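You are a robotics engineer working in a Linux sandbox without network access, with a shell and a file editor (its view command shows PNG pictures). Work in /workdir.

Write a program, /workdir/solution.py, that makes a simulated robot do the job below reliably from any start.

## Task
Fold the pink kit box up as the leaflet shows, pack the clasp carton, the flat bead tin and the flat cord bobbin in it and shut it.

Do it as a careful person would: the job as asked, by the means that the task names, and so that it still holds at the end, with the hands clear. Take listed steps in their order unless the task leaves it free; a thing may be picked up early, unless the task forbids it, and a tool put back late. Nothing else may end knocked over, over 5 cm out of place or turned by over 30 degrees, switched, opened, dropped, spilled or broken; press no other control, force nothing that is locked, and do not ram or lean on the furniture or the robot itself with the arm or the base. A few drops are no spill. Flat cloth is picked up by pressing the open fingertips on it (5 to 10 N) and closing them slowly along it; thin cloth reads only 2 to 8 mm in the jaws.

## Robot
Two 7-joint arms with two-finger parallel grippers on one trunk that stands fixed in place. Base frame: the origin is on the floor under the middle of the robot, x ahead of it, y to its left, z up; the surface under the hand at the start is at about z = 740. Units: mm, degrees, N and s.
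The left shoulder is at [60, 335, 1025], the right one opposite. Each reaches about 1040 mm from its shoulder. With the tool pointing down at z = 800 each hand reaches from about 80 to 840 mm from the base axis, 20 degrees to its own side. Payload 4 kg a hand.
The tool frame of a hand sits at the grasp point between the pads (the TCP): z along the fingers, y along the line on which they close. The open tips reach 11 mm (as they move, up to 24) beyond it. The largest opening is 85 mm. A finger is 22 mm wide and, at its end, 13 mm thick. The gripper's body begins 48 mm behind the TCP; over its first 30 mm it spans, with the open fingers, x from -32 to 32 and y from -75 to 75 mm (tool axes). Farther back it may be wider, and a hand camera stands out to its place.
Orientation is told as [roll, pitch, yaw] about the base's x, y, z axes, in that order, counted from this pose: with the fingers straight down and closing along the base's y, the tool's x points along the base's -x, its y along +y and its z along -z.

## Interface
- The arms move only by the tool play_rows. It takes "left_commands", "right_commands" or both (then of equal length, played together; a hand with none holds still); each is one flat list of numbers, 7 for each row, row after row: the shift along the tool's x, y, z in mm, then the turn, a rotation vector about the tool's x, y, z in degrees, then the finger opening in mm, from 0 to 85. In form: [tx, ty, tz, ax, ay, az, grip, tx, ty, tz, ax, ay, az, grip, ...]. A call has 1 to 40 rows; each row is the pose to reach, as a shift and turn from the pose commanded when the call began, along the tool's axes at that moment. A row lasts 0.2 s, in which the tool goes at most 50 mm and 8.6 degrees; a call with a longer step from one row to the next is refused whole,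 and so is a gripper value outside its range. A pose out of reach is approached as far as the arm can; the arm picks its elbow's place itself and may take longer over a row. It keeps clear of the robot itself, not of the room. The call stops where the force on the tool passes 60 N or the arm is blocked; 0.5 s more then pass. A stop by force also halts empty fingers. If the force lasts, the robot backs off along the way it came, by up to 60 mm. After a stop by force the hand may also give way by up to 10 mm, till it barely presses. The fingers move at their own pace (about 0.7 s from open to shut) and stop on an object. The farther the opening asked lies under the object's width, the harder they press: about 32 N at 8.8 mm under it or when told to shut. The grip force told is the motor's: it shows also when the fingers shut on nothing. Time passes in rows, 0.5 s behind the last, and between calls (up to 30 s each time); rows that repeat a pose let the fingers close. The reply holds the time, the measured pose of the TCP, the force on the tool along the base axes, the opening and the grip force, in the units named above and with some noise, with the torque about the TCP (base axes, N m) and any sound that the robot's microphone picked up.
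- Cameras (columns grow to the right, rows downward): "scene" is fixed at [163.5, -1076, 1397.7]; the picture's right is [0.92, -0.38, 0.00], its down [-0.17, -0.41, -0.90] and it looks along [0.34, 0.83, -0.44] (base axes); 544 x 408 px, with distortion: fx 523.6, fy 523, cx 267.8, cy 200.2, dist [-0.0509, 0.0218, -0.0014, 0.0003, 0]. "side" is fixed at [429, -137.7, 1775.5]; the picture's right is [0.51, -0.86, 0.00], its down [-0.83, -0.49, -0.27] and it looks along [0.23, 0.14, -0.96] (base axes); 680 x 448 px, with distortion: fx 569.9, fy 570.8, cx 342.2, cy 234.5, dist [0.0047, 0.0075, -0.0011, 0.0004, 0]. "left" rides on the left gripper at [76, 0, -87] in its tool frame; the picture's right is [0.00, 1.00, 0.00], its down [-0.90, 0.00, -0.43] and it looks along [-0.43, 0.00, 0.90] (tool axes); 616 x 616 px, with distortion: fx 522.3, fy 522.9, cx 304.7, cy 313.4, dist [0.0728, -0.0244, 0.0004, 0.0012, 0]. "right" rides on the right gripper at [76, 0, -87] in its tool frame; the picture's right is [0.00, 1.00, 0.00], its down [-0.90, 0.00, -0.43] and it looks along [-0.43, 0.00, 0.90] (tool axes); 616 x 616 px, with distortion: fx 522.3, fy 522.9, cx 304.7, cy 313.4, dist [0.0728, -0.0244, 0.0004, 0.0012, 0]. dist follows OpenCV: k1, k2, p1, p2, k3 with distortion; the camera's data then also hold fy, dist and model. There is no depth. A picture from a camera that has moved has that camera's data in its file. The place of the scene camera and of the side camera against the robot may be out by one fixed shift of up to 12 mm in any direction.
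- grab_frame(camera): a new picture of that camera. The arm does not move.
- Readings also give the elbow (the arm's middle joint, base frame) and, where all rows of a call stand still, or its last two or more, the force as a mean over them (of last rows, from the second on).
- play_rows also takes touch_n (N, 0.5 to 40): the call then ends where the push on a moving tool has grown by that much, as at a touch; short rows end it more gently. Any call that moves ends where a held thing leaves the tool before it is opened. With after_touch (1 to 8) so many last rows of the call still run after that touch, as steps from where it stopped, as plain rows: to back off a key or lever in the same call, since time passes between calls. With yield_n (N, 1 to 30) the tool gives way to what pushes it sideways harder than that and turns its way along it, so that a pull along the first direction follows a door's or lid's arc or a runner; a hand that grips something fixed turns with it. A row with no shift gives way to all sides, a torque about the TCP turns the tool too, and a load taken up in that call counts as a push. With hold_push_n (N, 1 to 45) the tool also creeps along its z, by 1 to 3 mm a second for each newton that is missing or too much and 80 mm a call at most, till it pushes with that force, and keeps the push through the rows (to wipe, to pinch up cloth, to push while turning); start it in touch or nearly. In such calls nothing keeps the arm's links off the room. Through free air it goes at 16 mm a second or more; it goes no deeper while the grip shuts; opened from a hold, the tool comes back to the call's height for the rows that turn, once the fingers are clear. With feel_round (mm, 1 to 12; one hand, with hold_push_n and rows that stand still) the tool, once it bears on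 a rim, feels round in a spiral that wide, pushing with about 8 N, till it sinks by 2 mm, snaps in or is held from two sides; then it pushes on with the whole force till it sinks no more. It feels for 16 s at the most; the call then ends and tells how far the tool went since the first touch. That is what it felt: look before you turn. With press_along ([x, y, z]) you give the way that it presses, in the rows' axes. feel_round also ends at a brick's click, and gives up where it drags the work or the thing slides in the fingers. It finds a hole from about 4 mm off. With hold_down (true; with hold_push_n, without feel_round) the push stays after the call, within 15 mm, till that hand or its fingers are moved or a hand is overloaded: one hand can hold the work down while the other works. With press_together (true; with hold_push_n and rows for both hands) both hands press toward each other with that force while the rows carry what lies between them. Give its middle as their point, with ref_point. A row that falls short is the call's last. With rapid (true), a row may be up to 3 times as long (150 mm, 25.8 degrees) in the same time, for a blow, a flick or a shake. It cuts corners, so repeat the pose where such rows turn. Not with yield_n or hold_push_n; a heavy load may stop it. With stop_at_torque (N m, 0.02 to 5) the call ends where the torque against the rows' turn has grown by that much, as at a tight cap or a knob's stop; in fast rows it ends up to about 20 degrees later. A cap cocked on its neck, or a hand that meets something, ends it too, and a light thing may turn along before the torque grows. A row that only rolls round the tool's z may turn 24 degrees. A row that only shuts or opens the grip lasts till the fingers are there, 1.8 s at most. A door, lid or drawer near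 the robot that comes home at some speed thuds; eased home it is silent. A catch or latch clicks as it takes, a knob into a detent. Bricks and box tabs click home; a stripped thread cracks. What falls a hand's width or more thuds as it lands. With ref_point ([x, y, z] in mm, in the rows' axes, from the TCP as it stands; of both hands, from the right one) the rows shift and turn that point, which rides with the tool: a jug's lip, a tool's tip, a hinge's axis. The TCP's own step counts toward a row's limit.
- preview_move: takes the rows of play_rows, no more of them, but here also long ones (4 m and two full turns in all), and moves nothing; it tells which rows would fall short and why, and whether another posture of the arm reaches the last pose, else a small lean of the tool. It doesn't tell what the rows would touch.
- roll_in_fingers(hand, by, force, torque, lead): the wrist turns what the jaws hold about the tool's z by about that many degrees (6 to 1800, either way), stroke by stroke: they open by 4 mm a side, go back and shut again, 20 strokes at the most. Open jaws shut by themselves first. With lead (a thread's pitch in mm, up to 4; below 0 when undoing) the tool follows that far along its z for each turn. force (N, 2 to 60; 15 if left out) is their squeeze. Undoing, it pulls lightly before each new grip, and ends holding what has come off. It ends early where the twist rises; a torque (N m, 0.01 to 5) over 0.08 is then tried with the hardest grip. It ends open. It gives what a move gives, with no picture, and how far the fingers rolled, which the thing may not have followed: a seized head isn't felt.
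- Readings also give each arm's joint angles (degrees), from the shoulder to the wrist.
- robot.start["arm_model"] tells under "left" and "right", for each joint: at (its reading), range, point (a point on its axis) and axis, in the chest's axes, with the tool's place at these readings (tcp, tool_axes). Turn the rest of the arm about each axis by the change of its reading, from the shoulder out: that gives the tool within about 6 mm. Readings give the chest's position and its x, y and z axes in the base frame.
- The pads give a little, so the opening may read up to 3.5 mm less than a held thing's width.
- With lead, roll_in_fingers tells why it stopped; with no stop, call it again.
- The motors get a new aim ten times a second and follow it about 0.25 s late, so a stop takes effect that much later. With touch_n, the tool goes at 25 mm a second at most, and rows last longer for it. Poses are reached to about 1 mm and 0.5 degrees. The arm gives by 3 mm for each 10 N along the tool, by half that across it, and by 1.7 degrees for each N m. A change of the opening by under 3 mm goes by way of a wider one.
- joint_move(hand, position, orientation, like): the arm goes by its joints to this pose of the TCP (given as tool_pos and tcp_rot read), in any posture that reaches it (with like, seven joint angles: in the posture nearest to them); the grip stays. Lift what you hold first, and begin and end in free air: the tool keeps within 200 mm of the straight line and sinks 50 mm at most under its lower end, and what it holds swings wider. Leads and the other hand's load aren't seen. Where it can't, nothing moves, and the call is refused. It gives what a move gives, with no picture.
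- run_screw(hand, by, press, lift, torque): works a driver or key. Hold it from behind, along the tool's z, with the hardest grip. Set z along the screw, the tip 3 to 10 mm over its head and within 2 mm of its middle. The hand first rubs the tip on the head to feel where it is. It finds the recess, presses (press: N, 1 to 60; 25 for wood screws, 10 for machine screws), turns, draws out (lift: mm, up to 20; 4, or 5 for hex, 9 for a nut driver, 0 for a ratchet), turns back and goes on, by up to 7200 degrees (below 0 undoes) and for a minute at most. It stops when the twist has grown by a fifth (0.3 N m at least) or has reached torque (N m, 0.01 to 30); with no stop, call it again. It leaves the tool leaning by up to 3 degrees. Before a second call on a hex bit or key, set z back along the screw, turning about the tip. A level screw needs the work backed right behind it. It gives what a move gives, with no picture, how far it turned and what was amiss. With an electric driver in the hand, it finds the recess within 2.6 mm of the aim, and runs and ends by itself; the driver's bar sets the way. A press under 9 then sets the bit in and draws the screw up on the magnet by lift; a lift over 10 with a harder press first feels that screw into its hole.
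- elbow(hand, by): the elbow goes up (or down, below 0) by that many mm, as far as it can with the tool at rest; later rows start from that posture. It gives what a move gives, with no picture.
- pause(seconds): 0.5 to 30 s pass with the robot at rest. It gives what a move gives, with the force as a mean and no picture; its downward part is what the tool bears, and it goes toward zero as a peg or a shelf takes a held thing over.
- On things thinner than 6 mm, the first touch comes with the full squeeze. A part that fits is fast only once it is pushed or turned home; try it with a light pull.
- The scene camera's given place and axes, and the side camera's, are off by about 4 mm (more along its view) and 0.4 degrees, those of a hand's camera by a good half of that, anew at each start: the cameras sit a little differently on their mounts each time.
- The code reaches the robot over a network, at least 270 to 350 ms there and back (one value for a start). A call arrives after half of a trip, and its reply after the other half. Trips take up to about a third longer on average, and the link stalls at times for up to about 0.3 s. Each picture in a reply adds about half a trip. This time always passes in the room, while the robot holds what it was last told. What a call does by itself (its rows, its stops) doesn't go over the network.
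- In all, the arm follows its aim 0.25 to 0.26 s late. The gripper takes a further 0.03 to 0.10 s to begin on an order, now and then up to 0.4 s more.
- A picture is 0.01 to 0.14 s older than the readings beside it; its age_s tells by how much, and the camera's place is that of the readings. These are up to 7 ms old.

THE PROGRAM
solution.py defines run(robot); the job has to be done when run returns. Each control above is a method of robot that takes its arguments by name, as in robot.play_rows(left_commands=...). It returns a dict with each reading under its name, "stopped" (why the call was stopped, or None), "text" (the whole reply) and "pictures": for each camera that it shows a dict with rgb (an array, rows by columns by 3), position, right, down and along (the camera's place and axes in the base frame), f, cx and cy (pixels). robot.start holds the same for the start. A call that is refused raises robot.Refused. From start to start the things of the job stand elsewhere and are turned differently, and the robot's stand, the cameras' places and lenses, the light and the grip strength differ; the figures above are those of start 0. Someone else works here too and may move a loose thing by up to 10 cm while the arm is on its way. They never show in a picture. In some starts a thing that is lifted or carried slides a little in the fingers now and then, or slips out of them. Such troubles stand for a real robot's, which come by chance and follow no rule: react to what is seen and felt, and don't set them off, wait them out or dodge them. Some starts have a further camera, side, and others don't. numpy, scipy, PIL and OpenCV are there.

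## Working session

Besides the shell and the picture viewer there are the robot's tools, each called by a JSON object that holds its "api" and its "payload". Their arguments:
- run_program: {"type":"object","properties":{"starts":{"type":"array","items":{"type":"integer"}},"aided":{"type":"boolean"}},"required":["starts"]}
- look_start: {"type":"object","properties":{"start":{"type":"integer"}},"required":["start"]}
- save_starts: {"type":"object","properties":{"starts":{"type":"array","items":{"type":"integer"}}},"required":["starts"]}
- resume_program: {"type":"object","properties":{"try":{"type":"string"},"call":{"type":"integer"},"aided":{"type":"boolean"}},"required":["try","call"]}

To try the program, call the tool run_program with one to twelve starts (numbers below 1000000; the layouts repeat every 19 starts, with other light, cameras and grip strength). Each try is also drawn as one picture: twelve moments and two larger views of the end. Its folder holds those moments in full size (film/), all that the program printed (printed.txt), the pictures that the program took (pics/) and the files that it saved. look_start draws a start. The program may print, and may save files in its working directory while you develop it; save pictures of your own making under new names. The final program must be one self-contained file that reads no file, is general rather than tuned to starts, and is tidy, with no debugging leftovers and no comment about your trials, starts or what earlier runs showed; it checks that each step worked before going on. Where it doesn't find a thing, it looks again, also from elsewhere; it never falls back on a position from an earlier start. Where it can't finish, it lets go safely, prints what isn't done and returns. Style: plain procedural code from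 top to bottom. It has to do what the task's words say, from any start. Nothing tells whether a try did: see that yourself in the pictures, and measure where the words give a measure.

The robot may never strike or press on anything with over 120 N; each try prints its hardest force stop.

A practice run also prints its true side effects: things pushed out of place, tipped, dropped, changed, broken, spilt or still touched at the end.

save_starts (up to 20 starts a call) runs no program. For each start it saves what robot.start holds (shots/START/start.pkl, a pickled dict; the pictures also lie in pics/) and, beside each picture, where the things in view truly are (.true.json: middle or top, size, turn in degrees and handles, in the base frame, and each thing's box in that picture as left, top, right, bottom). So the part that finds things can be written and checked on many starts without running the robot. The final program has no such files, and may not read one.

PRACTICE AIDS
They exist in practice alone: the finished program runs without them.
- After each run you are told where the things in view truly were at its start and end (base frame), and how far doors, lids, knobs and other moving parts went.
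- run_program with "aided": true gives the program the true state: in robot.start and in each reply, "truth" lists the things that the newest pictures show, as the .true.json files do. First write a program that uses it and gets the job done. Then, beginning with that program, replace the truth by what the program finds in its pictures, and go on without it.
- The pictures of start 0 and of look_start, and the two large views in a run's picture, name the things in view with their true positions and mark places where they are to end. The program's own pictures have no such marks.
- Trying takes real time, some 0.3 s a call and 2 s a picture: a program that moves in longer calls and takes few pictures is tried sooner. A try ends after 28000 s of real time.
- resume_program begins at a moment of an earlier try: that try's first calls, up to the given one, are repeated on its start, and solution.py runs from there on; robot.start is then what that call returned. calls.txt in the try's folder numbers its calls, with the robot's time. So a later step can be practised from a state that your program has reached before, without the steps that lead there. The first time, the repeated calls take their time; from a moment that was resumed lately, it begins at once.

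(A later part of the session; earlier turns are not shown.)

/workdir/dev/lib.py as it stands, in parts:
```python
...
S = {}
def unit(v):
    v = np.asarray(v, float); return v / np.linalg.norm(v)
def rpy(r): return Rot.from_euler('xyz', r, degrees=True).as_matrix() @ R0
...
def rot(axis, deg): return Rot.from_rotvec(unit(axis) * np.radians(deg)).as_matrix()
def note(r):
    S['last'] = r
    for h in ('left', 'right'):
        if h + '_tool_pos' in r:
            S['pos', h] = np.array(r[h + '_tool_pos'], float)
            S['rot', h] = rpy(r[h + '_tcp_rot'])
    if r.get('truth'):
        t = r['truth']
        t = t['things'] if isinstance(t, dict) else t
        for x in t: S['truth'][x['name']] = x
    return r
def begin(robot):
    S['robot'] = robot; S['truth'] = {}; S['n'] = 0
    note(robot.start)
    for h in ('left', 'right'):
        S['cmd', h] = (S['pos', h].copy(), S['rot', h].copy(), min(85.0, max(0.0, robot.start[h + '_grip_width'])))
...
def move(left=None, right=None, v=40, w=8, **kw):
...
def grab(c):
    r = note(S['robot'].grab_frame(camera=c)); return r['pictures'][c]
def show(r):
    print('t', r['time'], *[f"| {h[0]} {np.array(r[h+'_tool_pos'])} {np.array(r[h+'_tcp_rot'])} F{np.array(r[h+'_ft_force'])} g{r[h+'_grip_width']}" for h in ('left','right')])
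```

View /workdir/pics/leaf.png

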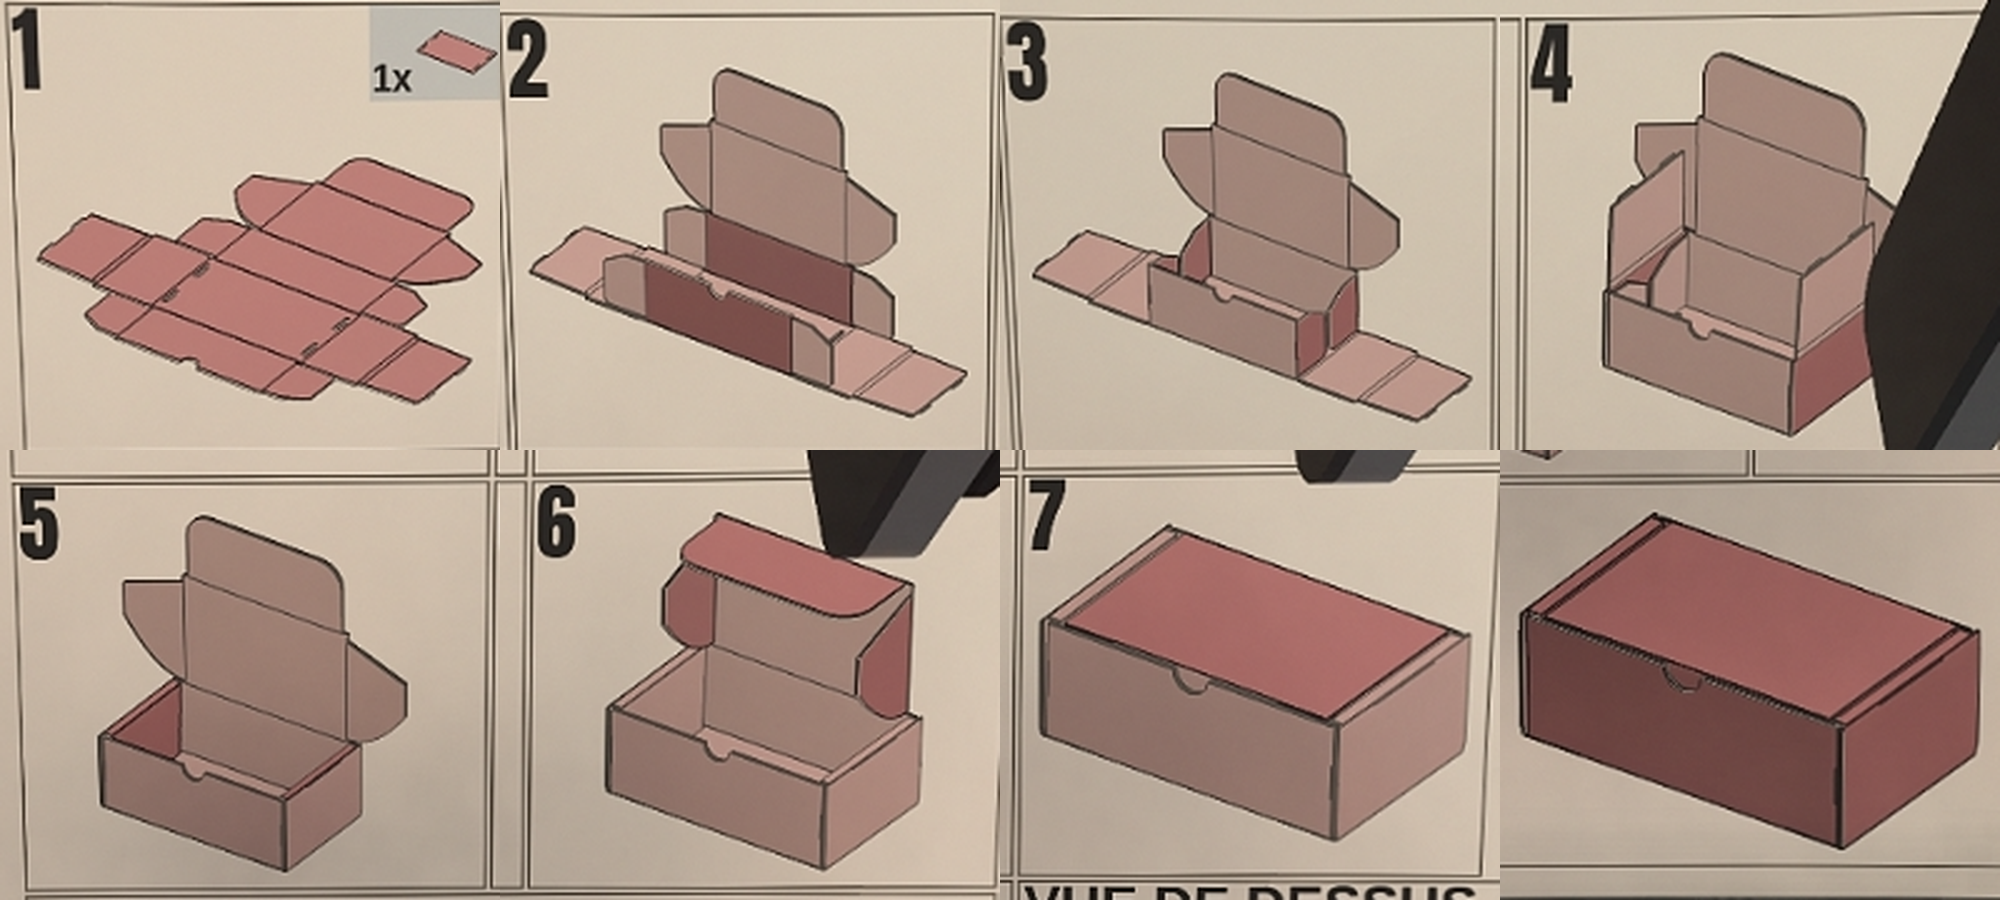

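```bash
cd /workdir; grep -o "dict_keys.*" runs/002_start0/printed.txt | cut -c400-; cat > dev/e2.py <<'E'
def run(robot):
    begin(robot)
    r=move(left=[([400,400,1000],None,85)],right=[([520,-120,1050],rpy([0,25,0]),85)]); show(r)
    grab('right')
    for p in ([470,-130,880],[400,-30,880],[520,40,880],[650,-30,880],[680,40,880]):
        r=move(right=[(p,rpy([0,25,0]),85)]); show(r); print([l for l in r['text'].split('\n') if ':' not in l or 'short' in l or 'reach' in l])
        grab('right')
    # look at the left hand with the right camera
    r=move(right=[([480,-200,900],rpy([0,0,90]),85)],left=[([480,120,880],rpy([0,0,0]),85)]); show(r)
    r=move(right=[([480,-100,880],rpy([0,-64.5,90]),85)]); show(r);print(r['text'])
    grab('right')
    r=move(left=[(None,rpy([0,0,-90]),85)]); show(r)
    grab('right')
    r=move(left=[(None,None,0,6)]); show(r)
    grab('right')
    r=move(left=[(None,rpy([0,0,0]),0)]); show(r)
    grab('right')
    r=move(left=[(None,rpy([0,0,-90]),40)]); show(r)
    grab('right')
E
cat dev/lib.py dev/e2.py > solution.py
```

```text
 turn about the tool's z of", 'chest position', 'chest axes', 'truth', 'pictures']) []
```

{"api": "run_program", "payload": {"starts": [13]}}

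```text
start 13: the program ran to its end; ended at 38 s after 23 calls; force stops 0; side effects: none; picture: runs/003_start13/film.png
truly, at the start (base frame, mm): pink kit box middle [500.0, 36.0, 741.0], turned -86.0 degrees; clasp carton middle [644.0, -313.0, 748.0], turned -121.0 degrees; pink kit box inside top [504.0, 36.0, 743.0], turned -86.0 degrees; flat bead tin middle [766.0, -217.0, 748.0], turned -59.0 degrees; flat cord bobbin middle [590.0, 268.0, 748.0], turned -104.0 degrees; pink kit box left outer wall middle [491.0, 164.0, 741.0], turned to -0.0 degrees (shut 90.0, open 0.0); pink kit box left wall top middle [489.0, 202.0, 741.0], turned to 0.0 degrees (shut 90.0, open 0.0); pink kit box left inner wall middle [486.0, 239.0, 741.0], turned to 0.0 degrees (shut 90.0, open 0.0); pink kit box left back ear middle [579.0, 155.0, 741.0], turned to 0.0 degrees (shut 90.0, open 0.0); pink kit box left front ear middle [405.0, 144.0, 741.0], turned to -0.0 degrees (shut 90.0, open 0.0); pink kit box left lid wing middle [667.0, 155.0, 741.0], turned to 0.0 degrees (shut 90.0, open 0.0); pink kit box back wall middle [588.0, 42.0, 741.0], turned to -0.0 degrees (shut 90.0, open 0.0); pink kit box front wall middle [412.0, 30.0, 741.0], turned to 0.0 degrees (shut 90.0, open 0.0); pink kit box lid middle [675.0, 48.0, 741.0], turned to -0.0 degrees (shut 90.0, open 0.0); pink kit box right inner wall middle [513.0, -167.0, 741.0], turned to 0.0 degrees (shut 90.0, open 0.0); pink kit box right wall top middle [510.0, -129.0, 741.0], turned to 0.0 degrees (shut 90.0, open 0.0)
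truly, at the end (base frame, mm): pink kit box middle [500.0, 36.0, 741.0], turned -86.0 degrees; clasp carton middle [644.0, -313.0, 748.0], turned -121.0 degrees; pink kit box inside top [504.0, 36.0, 743.0], turned -86.0 degrees; flat bead tin middle [766.0, -217.0, 748.0], turned -59.0 degrees; flat cord bobbin middle [590.0, 268.0, 748.0], turned -104.0 degrees; pink kit box left outer wall middle [491.0, 164.0, 741.0], turned to -0.0 degrees (shut 90.0, open 0.0); pink kit box left front ear middle [405.0, 144.0, 741.0], turned to -0.0 degrees (shut 90.0, open 0.0); pink kit box left wall top middle [489.0, 202.0, 741.0], turned to 0.0 degrees (shut 90.0, open 0.0); pink kit box left back ear middle [579.0, 155.0, 741.0], turned to 0.0 degrees (shut 90.0, open 0.0); pink kit box front wall middle [412.0, 30.0, 741.0], turned to 0.0 degrees (shut 90.0, open 0.0); pink kit box right front ear middle [420.0, -83.0, 741.0], turned to -0.0 degrees (shut 90.0, open 0.0); pink kit box left inner wall middle [486.0, 239.0, 741.0], turned to 0.0 degrees (shut 90.0, open 0.0); pink kit box back wall middle [588.0, 42.0, 741.0], turned to -0.0 degrees (shut 90.0, open 0.0); pink kit box right wall top middle [510.0, -129.0, 741.0], turned to 0.0 degrees (shut 90.0, open 0.0); pink kit box right inner wall middle [513.0, -167.0, 741.0], turned to 0.0 degrees (shut 90.0, open 0.0); pink kit box right outer wall middle [508.0, -92.0, 741.0], turned to -0.0 degrees (shut 90.0, open 0.0)
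truly, parts that move: pink kit box left outer wall turns from 90 (shut) to 0 (open) degrees: -0 at the start, -0 to -0 on the way, -0 at the end; pink kit box left wall top turns from 90 (shut) to 0 (open) degrees: 0 at the start, 0 to 0 on the way, 0 at the end; pink kit box left inner wall turns from 90 (shut) to 0 (open) degrees: 0 at the start, 0 to 0 on the way, 0 at the end; pink kit box left back ear turns from 90 (shut) to 0 (open) degrees: 0 at the start, 0 to 0 on the way, 0 at the end; pink kit box left front ear turns from 90 (shut) to 0 (open) degrees: -0 at the start, -0 to -0 on the way, -0 at the end; pink kit box left lid wing turns from 90 (shut) to 0 (open) degrees: 0 at the start, 0 to 0 on the way, 0 at the end; pink kit box back wall turns from 90 (shut) to 0 (open) degrees: -0 at the start, -0 to -0 on the way, -0 at the end; pink kit box front wall turns from 90 (shut) to 0 (open) degrees: 0 at the start, 0 to 0 on the way, 0 at the end
of reach, approached as far as the arm can: row 2 (row 2: joint 6 at its end (1 is at the shoulder); short by 28.0 mm and 0.0 degrees)']
t 14.8 | l [399.6 399.4 999.3] [0. 0. 0.] F[-0.5 -0.2  0.1] g85.3 | r [561.   20.8 879.7] [ 0.2 24.9 -0.1] F[-0.7  0.4  0.7] g85.2
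['right hand out of reach, approached as far as the arm can: row 1 (row 1: joint 6 at its end (1 is at the shoulder); short by 36.0 mm and 0.0 degrees)']
t 19.0 | l [480.4 118.8 880.3] [0. 0. 0.] F[ 0.2 -0.8  0.7] g85.3 | r [ 360.4 -220.7  898. ] [-0.5 -0.4 89.8] F[ 1.1 -0.4 -0.4] g85.2
STOP stopped in row 8 (right hand): the arm was blocked (upper arm on something outside); the commanded pose is now the measured one
t 22.3 | l [480.4 118.9 880.3] [0. 0. 0.] F[ 0.7 -0.3 -0.3] g85.3 | r [ 361.8 -149.   897.4] [ -1.1 -47.2  90.8] F[-0.2  0.  -1.1] g85.2
time: 22.3
left_tool_pos: [480.4, 118.9, 880.3]
left_tcp_rot: [0.0, 0.0, 0.0]
left_ft_force: [0.7, -0.3, -0.3]
left_moment: [0.0, -0.01, 0.0]
left_grip_width: 85.3
left_gripper_force: 0.2
left_joint angles: [-0.6, 39.7, -44.1, 94.8, 31.4, 58.5, 126.3]
left_elbow: [324.8, 339.7, 1349.7]
right_tool_pos: [361.8, -149.0, 897.4]
right_tcp_rot: [-1.1, -47.2, 90.8]
right_ft_force: [-0.2, 0.0, -1.1]
right_moment: [-0.01, 0.03, -0.01]
right_grip_width: 85.2
right_gripper_force: 0.0
right_joint angles: [-21.6, 120.6, -157.2, 131.6, 79.2, 112.1, 174.7]
right_elbow: [389.7, -481.9, 814.3]
right hand out of reach, approached as far as the arm can: row 8 (row 8: joint 2, 6, 7 at its end (1 is at the shoulder); short by 12.0 mm and 8.0 degrees)
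right joints allow a turn about the tool's z of: [360.0, 0.0]
the right upper arm leant on something, up to 25 N
chest position: [-0.1, -0.0, 1024.8]
chest axes: [[1.0, 0.0, 0.0], [0.0, 1.0, 0.0], [0.0, 0.0, 1.0]]
stops so far: 1
stopped in row 8 (right hand): the arm was blocked (upper arm on something outside); the commanded pose is now the measured one
t 26.5 | l [480.2 118.7 880.5] [  0.1  -0.1 -84.2] F[-0.1 -0.1  0.1] g85.3 | r [ 361.8 -149.1  897.6] [ -1.2 -47.2  90.9] F[-0.2 -0.5  0.1] g85.2
t 29.8 | l [480.2 118.6 880.5] [  0.2   0.  -84.1] F[-1.3  0.  -0.2] g0.1 | r [ 361.7 -149.1  897.6] [ -1.2 -47.2  90.9] F[0.3 0.3 0.6] g85.2
t 33.5 | l [480.9 118.8 880.3] [ 0.  -0.3  5.7] F[ 0.8  0.1 -0.9] g0.1 | r [ 361.7 -149.1  897.6] [ -1.2 -47.2  90.9] F[ 0.6 -0.4 -1. ] g85.2
t 37.6 | l [480.1 118.5 880.4] [ -0.2  -0.3 -84.4] F[-0.6 -0.3 -0.6] g40.4 | r [ 361.7 -149.1  897.6] [ -1.2 -47.2  90.9] F[ 0.7 -0.3  1.3] g85.2
```

```bash
cd /workdir; head -20 runs/003_start13/printed.txt | cut -c1-250; cat > dev/mont.py <<'E'
import sys,glob
from PIL import Image, ImageDraw
def mont(files,out,cols=3,size=None):
    ims=[Image.open(f).convert('RGB') for f in files]
    w=size or max(i.width for i in ims)
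    ims=[i.resize((w,int(i.height*w/i.width)),Image.LANCZOS) for i in ims]
    h=max(i.height for i in ims); rows=(len(ims)+cols-1)//cols
    W=Image.new('RGB',(w*cols,h*rows))
    for k,(i,f) in enumerate(zip(ims,files)):
        ImageDraw.Draw(i).text((3,3),f.split('/')[-1],fill=(255,255,0))
        W.paste(i,(w*(k%cols),h*(k//cols)))
    W.save(out)
if __name__=='__main__':
    mont(sys.argv[3:],'/workdir/pics/m.png',int(sys.argv[1]),int(sys.argv[2]) or None)
E
python3 dev/mont.py 4 480 $(ls runs/003_start13/pics/*_right.png | tail -n +2)
```

```text
t 4.7 | l [399.4 399.7 999.3] [-0.1 -0.1  0. ] F[-0.1  1.2 -0.2] g85.3 | r [ 519.  -119.8 1050.5] [ 0.3 24.9  0. ] F[-0.3  0.6  0.3] g85.2
t 7.0 | l [399.7 399.3 999.2] [0. 0. 0.] F[ 0.4  0.4 -0.2] g85.3 | r [ 470.6 -130.1  880.2] [ 0.1 25.2  0. ] F[-0.6 -0.1 -0.5] g85.2
[]
t 9.1 | l [399.8 399.3 999.1] [0. 0. 0.] F[ 0.6 -0.3 -0.2] g85.3 | r [400.2 -29.4 880.4] [ 0.  25.1  0. ] F[ 0.1 -0.6  0. ] g85.2
[]
t 11.4 | l [399.6 399.4 999.3] [0. 0. 0.] F[0.  0.3 0.6] g85.3 | r [521.5  40.3 880.1] [ 0.1 25.2  0. ] F[ 0.6 -0.2 -0.3] g85.2
[]
t 13.2 | l [399.6 399.3 999.4] [0. 0. 0.] F[0.1 0.2 0.1] g85.3 | r [560.7  18.3 879.3] [ 0.2 25.1  0. ] F[ 0.8 -0.1 -0.3] g85.2
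['right hand out of reach, approached as far as the arm can: row 2 (row 2: joint 6 at its end (1 is at the shoulder); short by 28.0 mm and 0.0 degrees)']
t 14.8 | l [399.6 399.4 999.3] [0. 0. 0.] F[-0.5 -0.2  0.1] g85.3 | r [561.   20.8 879.7] [ 0.2 24.9 -0.1] F[-0.7  0.4  0.7] g85.2
['right hand out of reach, approached as far as the arm can: row 1 (row 1: joint 6 at its end (1 is at the shoulder); short by 36.0 mm and 0.0 degrees)']
t 19.0 | l [480.4 118.8 880.3] [0. 0. 0.] F[ 0.2 -0.8  0.7] g85.3 | r [ 360.4 -220.7  898. ] [-0.5 -0.4 89.8] F[ 1.1 -0.4 -0.4] g85.2
STOP stopped in row 8 (right hand): the arm was blocked (upper arm on something outside); the commanded pose is now the measured one
t 22.3 | l [480.4 118.9 880.3] [0. 0. 0.] F[ 0.7 -0.3 -0.3] g85.3 | r [ 361.8 -149.   897.4] [ -1.1 -47.2  90.8] F[-0.2  0.  -1.1] g85.2
time: 22.3
left_tool_pos: [480.4, 118.9, 880.3]
left_tcp_rot: [0.0, 0.0, 0.0]
left_ft_force: [0.7, -0.3, -0.3]
left_moment: [0.0, -0.01, 0.0]
left_grip_width: 85.3
```

View /workdir/pics/m.png

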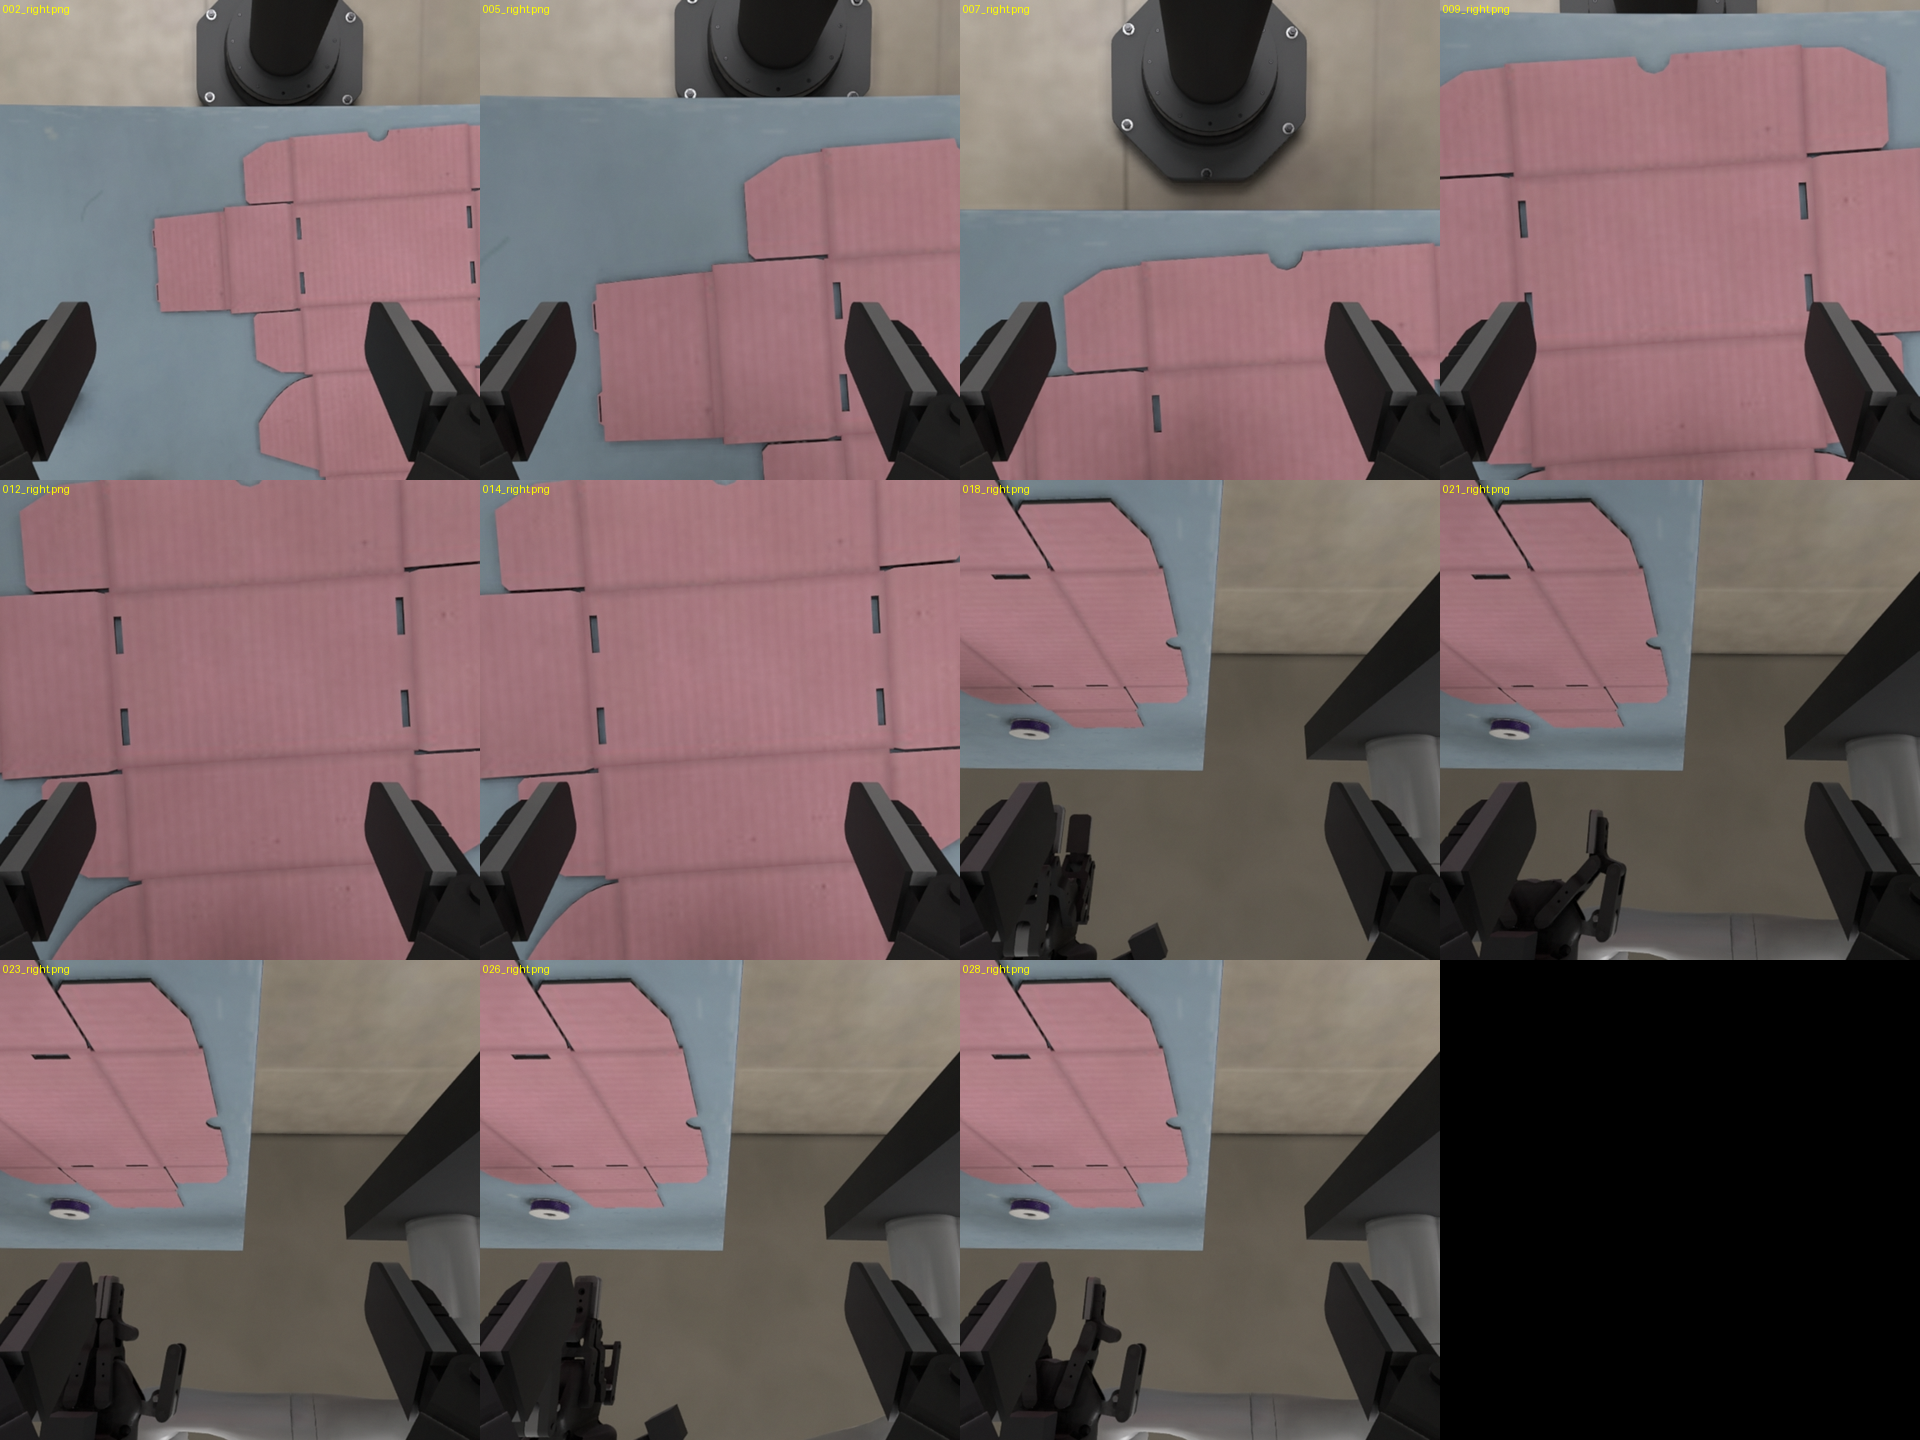

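```bash
cd /workdir; cat >> dev/lib.py <<'E'
def setbox(c=None, yaw=None):
    if c is None:
        b = S['truth']['pink kit box']; c = b['centre']; yaw = b['yaw']
    S['B'] = rot([0, 0, 1], yaw); S['O'] = np.array([c[0], c[1], 740.0])
def P(u, v, w): return S['O'] + S['B'] @ np.array([u, v, w], float)
def inv(p): return S['B'].T @ (np.asarray(p, float) - S['O'])
def tiplen(g): return float(np.interp(g, [0, 20, 40, 60, 85], [24, 23.2, 21, 17.5, 11]))
def ori(z, x):
    z = unit(z); x = np.asarray(x, float); x = unit(x - z * (x @ z))
    return S['B'] @ np.column_stack([x, np.cross(z, x), z])
def T(u, v, w, R, g=0, n=1): return (P(u, v, w) - R[:, 2] * tiplen(g), R, g, n)
def tip(h): return inv(S['pos', h] + S['rot', h][:, 2] * tiplen(S['last'][h + '_grip_width']))
def angles():
    t = S['last'].get('truth') or []
    t = t['things'] if isinstance(t, dict) else t
    ab = lambda n: ''.join(w[0] for w in n[13:].split()) if n[13:] != 'lid' else 'lid'
    s = ' '.join(f"{ab(x['name'])}={x['now']:.0f}" for x in sorted(t, key=lambda x: x['name']) if 'now' in x and abs(x['now']) > 0.6)
    b = S['truth'].get('pink kit box')
    return s + (f" box {inv(b['centre'])} {b['yaw']} tilt {b['tilt']}" if b else '')
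def st(tag=''):
    r = S['last']
    print(tag, 't', r['time'], *[f"| {h[0]} {tip(h)} F{S['B'].T @ np.array(r[h+'_ft_force'])} g{r[h+'_grip_width']}" for h in ('left', 'right')], '|', angles())
    for l in r['text'].split('\n'):
        if any(k in l for k in ('reach', 'leant', 'sound', 'heard', 'click', 'clear')): print('    !!', l)
E
cat > dev/e3.py <<'E'
def run(robot):
    begin(robot); setbox()
    RL=ori([0.45,0,-0.9],[0,-1,0]); RR=ori([0,0,-1],[0,-1,0])
    move(left=[T(-50,10,100,RL),T(-50,10,15,RL)],right=[T(50,-150,120,RR),T(50,-145,15,RR)]); st('above')
    grab('side'); st()
    r=move(left=[T(-50,10,-5,RL)],touch_n=8); st('hold'); print(r['text'])
    r=move(right=[T(50,-145,-10,RR)],v=2,touch_n=3); st('table')
    note(robot.pause(seconds=1)); st()
    z=tip('right')[2]
    move(right=[T(50,-145,z+1.0,RR)]); st()
    r=move(right=[T(50,-125,z+1.0,RR)],v=1,touch_n=3); st('edge')
    note(robot.pause(seconds=1)); st()
    v0=tip('right')[1]
    for dz in (3,6,10,15,20):
        move(right=[T(50,v0+0.5+68-np.sqrt(68**2-dz**2),z+1+dz,RR)],v=2); st(f'up{dz}')
    grab('scene'); st()
E
cat dev/lib.py dev/e3.py > solution.py
```

```text
(no output)
```

{"api": "run_program", "payload": {"starts": [13], "aided": true}}

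```text
start 13: the program crashed; ended at 4 s after 2 calls; force stops 0; side effects: none; picture: runs/004_start13/film.png
truly, at the start (base frame, mm): pink kit box middle [500.0, 36.0, 741.0], turned -86.0 degrees; clasp carton middle [644.0, -313.0, 748.0], turned -121.0 degrees; pink kit box inside top [504.0, 36.0, 743.0], turned -86.0 degrees; flat bead tin middle [766.0, -217.0, 748.0], turned -59.0 degrees; flat cord bobbin middle [590.0, 268.0, 748.0], turned -104.0 degrees; pink kit box left outer wall middle [491.0, 164.0, 741.0], turned to -0.0 degrees (shut 90.0, open 0.0); pink kit box left wall top middle [489.0, 202.0, 741.0], turned to 0.0 degrees (shut 90.0, open 0.0); pink kit box left inner wall middle [486.0, 239.0, 741.0], turned to 0.0 degrees (shut 90.0, open 0.0); pink kit box left back ear middle [579.0, 155.0, 741.0], turned to 0.0 degrees (shut 90.0, open 0.0); pink kit box left front ear middle [405.0, 144.0, 741.0], turned to -0.0 degrees (shut 90.0, open 0.0); pink kit box left lid wing middle [667.0, 155.0, 741.0], turned to 0.0 degrees (shut 90.0, open 0.0); pink kit box back wall middle [588.0, 42.0, 741.0], turned to -0.0 degrees (shut 90.0, open 0.0); pink kit box front wall middle [412.0, 30.0, 741.0], turned to 0.0 degrees (shut 90.0, open 0.0); pink kit box lid middle [675.0, 48.0, 741.0], turned to -0.0 degrees (shut 90.0, open 0.0); pink kit box right inner wall middle [513.0, -167.0, 741.0], turned to 0.0 degrees (shut 90.0, open 0.0); pink kit box right wall top middle [510.0, -129.0, 741.0], turned to 0.0 degrees (shut 90.0, open 0.0)
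truly, at the end (base frame, mm): pink kit box middle [500.0, 36.0, 741.0], turned -86.0 degrees; clasp carton middle [644.0, -313.0, 748.0], turned -121.0 degrees; pink kit box inside top [504.0, 36.0, 743.0], turned -86.0 degrees; flat bead tin middle [766.0, -217.0, 748.0], turned -59.0 degrees; flat cord bobbin middle [590.0, 268.0, 748.0], turned -104.0 degrees; pink kit box left outer wall middle [491.0, 164.0, 741.0], turned to -0.0 degrees (shut 90.0, open 0.0); pink kit box front wall middle [412.0, 30.0, 741.0], turned to 0.0 degrees (shut 90.0, open 0.0); pink kit box right front ear middle [420.0, -83.0, 741.0], turned to -0.0 degrees (shut 90.0, open 0.0); pink kit box left back ear middle [579.0, 155.0, 741.0], turned to 0.0 degrees (shut 90.0, open 0.0); pink kit box back wall middle [588.0, 42.0, 741.0], turned to -0.0 degrees (shut 90.0, open 0.0); pink kit box left wall top middle [489.0, 202.0, 741.0], turned to 0.0 degrees (shut 90.0, open 0.0); pink kit box left front ear middle [405.0, 144.0, 741.0], turned to -0.0 degrees (shut 90.0, open 0.0); pink kit box left inner wall middle [486.0, 239.0, 741.0], turned to 0.0 degrees (shut 90.0, open 0.0); pink kit box right outer wall middle [508.0, -92.0, 741.0], turned to -0.0 degrees (shut 90.0, open 0.0); pink kit box left lid wing middle [667.0, 155.0, 741.0], turned to 0.0 degrees (shut 90.0, open 0.0); pink kit box lid middle [675.0, 48.0, 741.0], turned to -0.0 degrees (shut 90.0, open 0.0)
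truly, parts that move: pink kit box left outer wall turns from 90 (shut) to 0 (open) degrees: -0 at the start, -0 to -0 on the way, -0 at the end; pink kit box left wall top turns from 90 (shut) to 0 (open) degrees: 0 at the start, 0 to 0 on the way, 0 at the end; pink kit box left inner wall turns from 90 (shut) to 0 (open) degrees: 0 at the start, 0 to 0 on the way, 0 at the end; pink kit box left back ear turns from 90 (shut) to 0 (open) degrees: 0 at the start, 0 to 0 on the way, 0 at the end; pink kit box left front ear turns from 90 (shut) to 0 (open) degrees: -0 at the start, -0 to -0 on the way, -0 at the end; pink kit box left lid wing turns from 90 (shut) to 0 (open) degrees: 0 at the start, 0 to 0 on the way, 0 at the end; pink kit box back wall turns from 90 (shut) to 0 (open) degrees: -0 at the start, -0 to -0 on the way, -0 at the end; pink kit box front wall turns from 90 (shut) to 0 (open) degrees: 0 at the start, 0 to 0 on the way, 0 at the end
above t 3.4 | l [-49.5   9.8  14.5] F[ 0.7  0.2 -0.1] g0.0 | r [  50.1 -146.7   14.9] F[-0.7 -0.4 -0.3] g0.2 |  box [0. 0. 1.] -86.0 tilt 0
Traceback (most recent call last):
  File "solution.py", line 91, in run
    grab('side'); st()
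                  ~~^^
  File "solution.py", line 84, in st
    print(tag, 't', r['time'], *[f"| {h[0]} {tip(h)} F{S['B'].T @ np.array(r[h+'_ft_force'])} g{r[h+'_grip_width']}" for h in ('left', 'right')], '|', angles())
                    ~^^^^^^^^
KeyError: 'time'
```

```bash
cd /workdir; d=$(ls -d runs/* | tail -1); cat $d/printed.txt | cut -c1-250
```

```text
above t 3.4 | l [-49.5   9.8  14.5] F[ 0.7  0.2 -0.1] g0.0 | r [  50.1 -146.7   14.9] F[-0.7 -0.4 -0.3] g0.2 |  box [0. 0. 1.] -86.0 tilt 0
Traceback (most recent call last):
  File "solution.py", line 91, in run
    grab('side'); st()
                  ~~^^
  File "solution.py", line 84, in st
    print(tag, 't', r['time'], *[f"| {h[0]} {tip(h)} F{S['B'].T @ np.array(r[h+'_ft_force'])} g{r[h+'_grip_width']}" for h in ('left', 'right')], '|', angles())
                    ~^^^^^^^^
KeyError: 'time'
```

```bash
cd /workdir; python3 - <<'E'
s=open('dev/lib.py').read()
s=s.replace("    S['last'] = r\n","    if 'time' in r: S['last'] = r\n")
s=s.replace("        for x in t: S['truth'][x['name']] = x\n","        for x in t: S['truth'][x['name']] = x\n        S['now'] = t\n")
s=s.replace("    t = S['last'].get('truth') or []\n    t = t['things'] if isinstance(t, dict) else t\n","    t = S.get('now', [])\n")
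open('dev/lib.py','w').write(s)
E
cat >> dev/e3.py <<'E'
    for dz in (28,36,44):
        move(right=[T(50,v0+2.5+68-np.sqrt(68**2-dz**2),z+1+dz,RR)],v=2); st(f'up{dz}')
    grab('scene'); st()
    def arc(a,r=55):
        a=np.radians(a); return T(50,-54-r*np.cos(a)-12.5,1.5+r*np.sin(a)*0.7,RR)
    move(right=[T(50,-54-12.5-30,35,RR)],v=4); st()
    for vv in (-54-12.5,-54-12.5+15):
        move(right=[T(50,vv,35,RR)],v=4); note(robot.pause(seconds=1)); grab('scene'); st('pushed')
        move(right=[T(50,-140,35,RR)],v=15); grab('scene'); st('released')
        note(robot.pause(seconds=5)); st('5s later')
        move(right=[T(50,-140,20,RR)],v=15)
        move(right=[T(50,-100,20,RR),T(50,-90,35,RR)],v=6)
E
cat dev/lib.py dev/e3.py > solution.py
```

```text
(no output)
```

{"api": "run_program", "payload": {"starts": [13], "aided": true}}

```text
start 13: the program ran to its end; ended at 68 s after 35 calls; force stops 0; side effects: kit mailer is still touched; picture: runs/005_start13/film.png
truly, at the start (base frame, mm): pink kit box middle [500.0, 36.0, 741.0], turned -86.0 degrees; clasp carton middle [644.0, -313.0, 748.0], turned -121.0 degrees; pink kit box inside top [504.0, 36.0, 743.0], turned -86.0 degrees; flat bead tin middle [766.0, -217.0, 748.0], turned -59.0 degrees; flat cord bobbin middle [590.0, 268.0, 748.0], turned -104.0 degrees; pink kit box left outer wall middle [491.0, 164.0, 741.0], turned to -0.0 degrees (shut 90.0, open 0.0); pink kit box left wall top middle [489.0, 202.0, 741.0], turned to 0.0 degrees (shut 90.0, open 0.0); pink kit box left inner wall middle [486.0, 239.0, 741.0], turned to 0.0 degrees (shut 90.0, open 0.0); pink kit box left back ear middle [579.0, 155.0, 741.0], turned to 0.0 degrees (shut 90.0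, open 0.0); pink kit box left front ear middle [405.0, 144.0, 741.0], turned to -0.0 degrees (shut 90.0, open 0.0); pink kit box left lid wing middle [667.0, 155.0, 741.0], turned to 0.0 degrees (shut 90.0, open 0.0); pink kit box back wall middle [588.0, 42.0, 741.0], turned to -0.0 degrees (shut 90.0, open 0.0); pink kit box front wall middle [412.0, 30.0, 741.0], turned to 0.0 degrees (shut 90.0, open 0.0); pink kit box lid middle [675.0, 48.0, 741.0], turned to -0.0 degrees (shut 90.0, open 0.0); pink kit box right inner wall middle [513.0, -167.0, 741.0], turned to 0.0 degrees (shut 90.0, open 0.0); pink kit box right wall top middle [510.0, -129.0, 741.0], turned to 0.0 degrees (shut 90.0, open 0.0)
truly, at the end (base frame, mm): pink kit box middle [508.0, 37.0, 741.0], turned -85.0 degrees; clasp carton middle [644.0, -313.0, 748.0], turned -121.0 degrees; pink kit box inside top [512.0, 37.0, 743.0], turned -85.0 degrees; flat bead tin middle [766.0, -217.0, 748.0], turned -59.0 degrees; flat cord bobbin middle [590.0, 268.0, 748.0], turned -104.0 degrees; pink kit box left outer wall middle [497.0, 164.0, 741.0], turned to 0.0 degrees (shut 90.0, open 0.0); pink kit box front wall middle [420.0, 29.0, 741.0], turned to 0.0 degrees (shut 90.0, open 0.0); pink kit box right front ear middle [432.0, -84.0, 742.0], turned to 0.0 degrees (shut 90.0, open 0.0); pink kit box left back ear middle [585.0, 158.0, 742.0], turned to 0.0 degrees (shut 90.0, open 0.0); pink kit box left front ear middle [411.0, 142.0, 742.0], turned to 0.0 degrees (shut 90.0, open 0.0); pink kit box back wall middle [596.0, 45.0, 741.0], turned to 0.0 degrees (shut 90.0, open 0.0); pink kit box left wall top middle [493.0, 202.0, 741.0], turned to -0.0 degrees (shut 90.0, open 0.0); pink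 kit box right outer wall middle [520.0, -90.0, 741.0], turned to -0.0 degrees (shut 90.0, open 0.0); pink kit box left inner wall middle [490.0, 239.0, 741.0], turned to 0.0 degrees (shut 90.0, open 0.0); pink kit box right wall top middle [523.0, -128.0, 741.0], turned to -0.0 degrees (shut 90.0, open 0.0); pink kit box left lid wing middle [673.0, 160.0, 741.0], turned to 0.0 degrees (shut 90.0, open 0.0)
truly, parts that move: pink kit box left outer wall turns from 90 (shut) to 0 (open) degrees: -0 at the start, -0 to -0 on the way, 0 at the end; pink kit box left wall top turns from 90 (shut) to 0 (open) degrees: 0 at the start, 0 to 0 on the way, -0 at the end; pink kit box left inner wall turns from 90 (shut) to 0 (open) degrees: 0 at the start, 0 to 0 on the way, 0 at the end; pink kit box left back ear turns from 90 (shut) to 0 (open) degrees: 0 at the start, 0 to 0 on the way, 0 at the end; pink kit box left front ear turns from 90 (shut) to 0 (open) degrees: -0 at the start, -0 to -0 on the way, 0 at the end; pink kit box left lid wing turns from 90 (shut) to 0 (open) degrees: 0 at the start, 0 to 0 on the way, 0 at the end; pink kit box back wall turns from 90 (shut) to 0 (open) degrees: -0 at the start, -0 to -0 on the way, 0 at the end; pink kit box front wall turns from 90 (shut) to 0 (open) degrees: 0 at the start, 0 to 0 on the way, 0 at the end
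.1 -0.3] g0.2 |  box [-0.4  8.1  1. ] -85.0 tilt 0
up3 t 19.6 | l [-50.    9.5   6.4] F[-0.  -0.2  0.9] g0.0 | r [  50.2 -124.3    4.3] F[-0.3  0.   0.7] g0.2 |  box [-0.4  8.1  1. ] -85.0 tilt 0
up6 t 20.8 | l [-50.    9.5   6.4] F[0.1 0.2 0.7] g0.0 | r [  49.3 -124.3    6.3] F[ 0.3 -0.3 -0.4] g0.2 |  box [-0.4  8.1  1. ] -85.0 tilt 0
up10 t 22.3 | l [-50.    9.5   6.4] F[0.5 0.7 1.6] g0.0 | r [  50.5 -123.8   11.1] F[ 1.1 -0.1  0.7] g0.2 |  box [-0.4  8.1  1. ] -85.0 tilt 0
up15 t 23.8 | l [-50.    9.5   6.4] F[0. 0. 0.] g0.0 | r [  49.7 -123.    16.1] F[ 0.1 -0.1 -0.4] g0.2 |  box [-0.4  8.1  1. ] -85.0 tilt 0
up20 t 25.2 | l [-50.    9.5   6.4] F[0.  0.3 0.4] g0.0 | r [  49.2 -121.7   20.9] F[-0.4  0.2  0.1] g0.2 |  box [-0.4  8.1  1. ] -85.0 tilt 0
 t 25.2 | l [-50.    9.5   6.4] F[0.  0.3 0.4] g0.0 | r [  49.2 -121.7   20.9] F[-0.4  0.2  0.1] g0.2 |  box [-0.4  8.1  1. ] -85.0 tilt 0
up28 t 27.5 | l [-50.    9.5   6.4] F[-0.2 -0.2 -0.1] g0.0 | r [  50.6 -116.8   29.1] F[-0.1 -1.3 -0.2] g0.2 |  box [-0.4  8.1  1. ] -85.0 tilt 0
up36 t 29.3 | l [-50.    9.5   6.4] F[-0.5 -0.1  0.6] g0.0 | r [  49.9 -111.5   36.7] F[-0.1  0.   0. ] g0.2 |  box [-0.4  8.1  1. ] -85.0 tilt 0
up44 t 31.1 | l [-49.9   9.5   6.4] F[0.2 0.2 0.9] g0.0 | r [  50.1 -106.8   45.3] F[-0.8 -0.4  0.3] g0.2 |  box [-0.4  8.1  1. ] -85.0 tilt 0
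 t 31.1 | l [-49.9   9.5   6.4] F[0.2 0.2 0.9] g0.0 | r [  50.1 -106.8   45.3] F[-0.8 -0.4  0.3] g0.2 |  box [-0.4  8.1  1. ] -85.0 tilt 0
 t 33.3 | l [-50.    9.5   6.4] F[-1.  -0.4  0.1] g0.0 | r [ 50.5 -96.8  34.9] F[ 0.3  1.3 -0.1] g0.2 |  box [-0.4  8.1  1. ] -85.0 tilt 0
pushed t 37.5 | l [-49.9   9.5   6.4] F[ 0.7 -0.2 -0.2] g0.0 | r [ 50.6 -66.9  34.5] F[0.3 0.2 0. ] g0.2 |  box [-0.4  8.1  1. ] -85.0 tilt 0
released t 39.9 | l [-49.9   9.5   6.4] F[-0.5  0.   1. ] g0.0 | r [  50.  -140.1   35.5] F[-0.1 -0.4 -0.1] g0.2 |  box [-0.4  8.1  1. ] -85.0 tilt 0
5s later t 46.2 | l [-49.9   9.5   6.4] F[ 0.2 -0.1  0.6] g0.0 | r [  50.  -139.8   35.4] F[0.  1.5 0. ] g0.2 |  box [-0.4  8.1  1. ] -85.0 tilt 0
pushed t 55.0 | l [-49.9   9.5   6.4] F[ 0.7 -0.1  0.5] g0.0 | r [ 50.  -51.7  34.7] F[ 0.   0.1 -0.2] g0.2 |  box [-0.4  8.1  1. ] -85.0 tilt 0
released t 57.5 | l [-49.9   9.5   6.4] F[-0.6 -0.1  1. ] g0.0 | r [  49.4 -140.9   34.2] F[-0.3  0.4 -0.4] g0.2 |  box [-0.4  8.1  1. ] -85.0 tilt 0
5s later t 63.9 | l [-49.9   9.5   6.4] F[-0.5 -0.4  1. ] g0.0 | r [  49.5 -140.6   34. ] F[-0.1  0.4  0. ] g0.2 |  box [-0.4  8.1  1. ] -85.0 tilt 0
```

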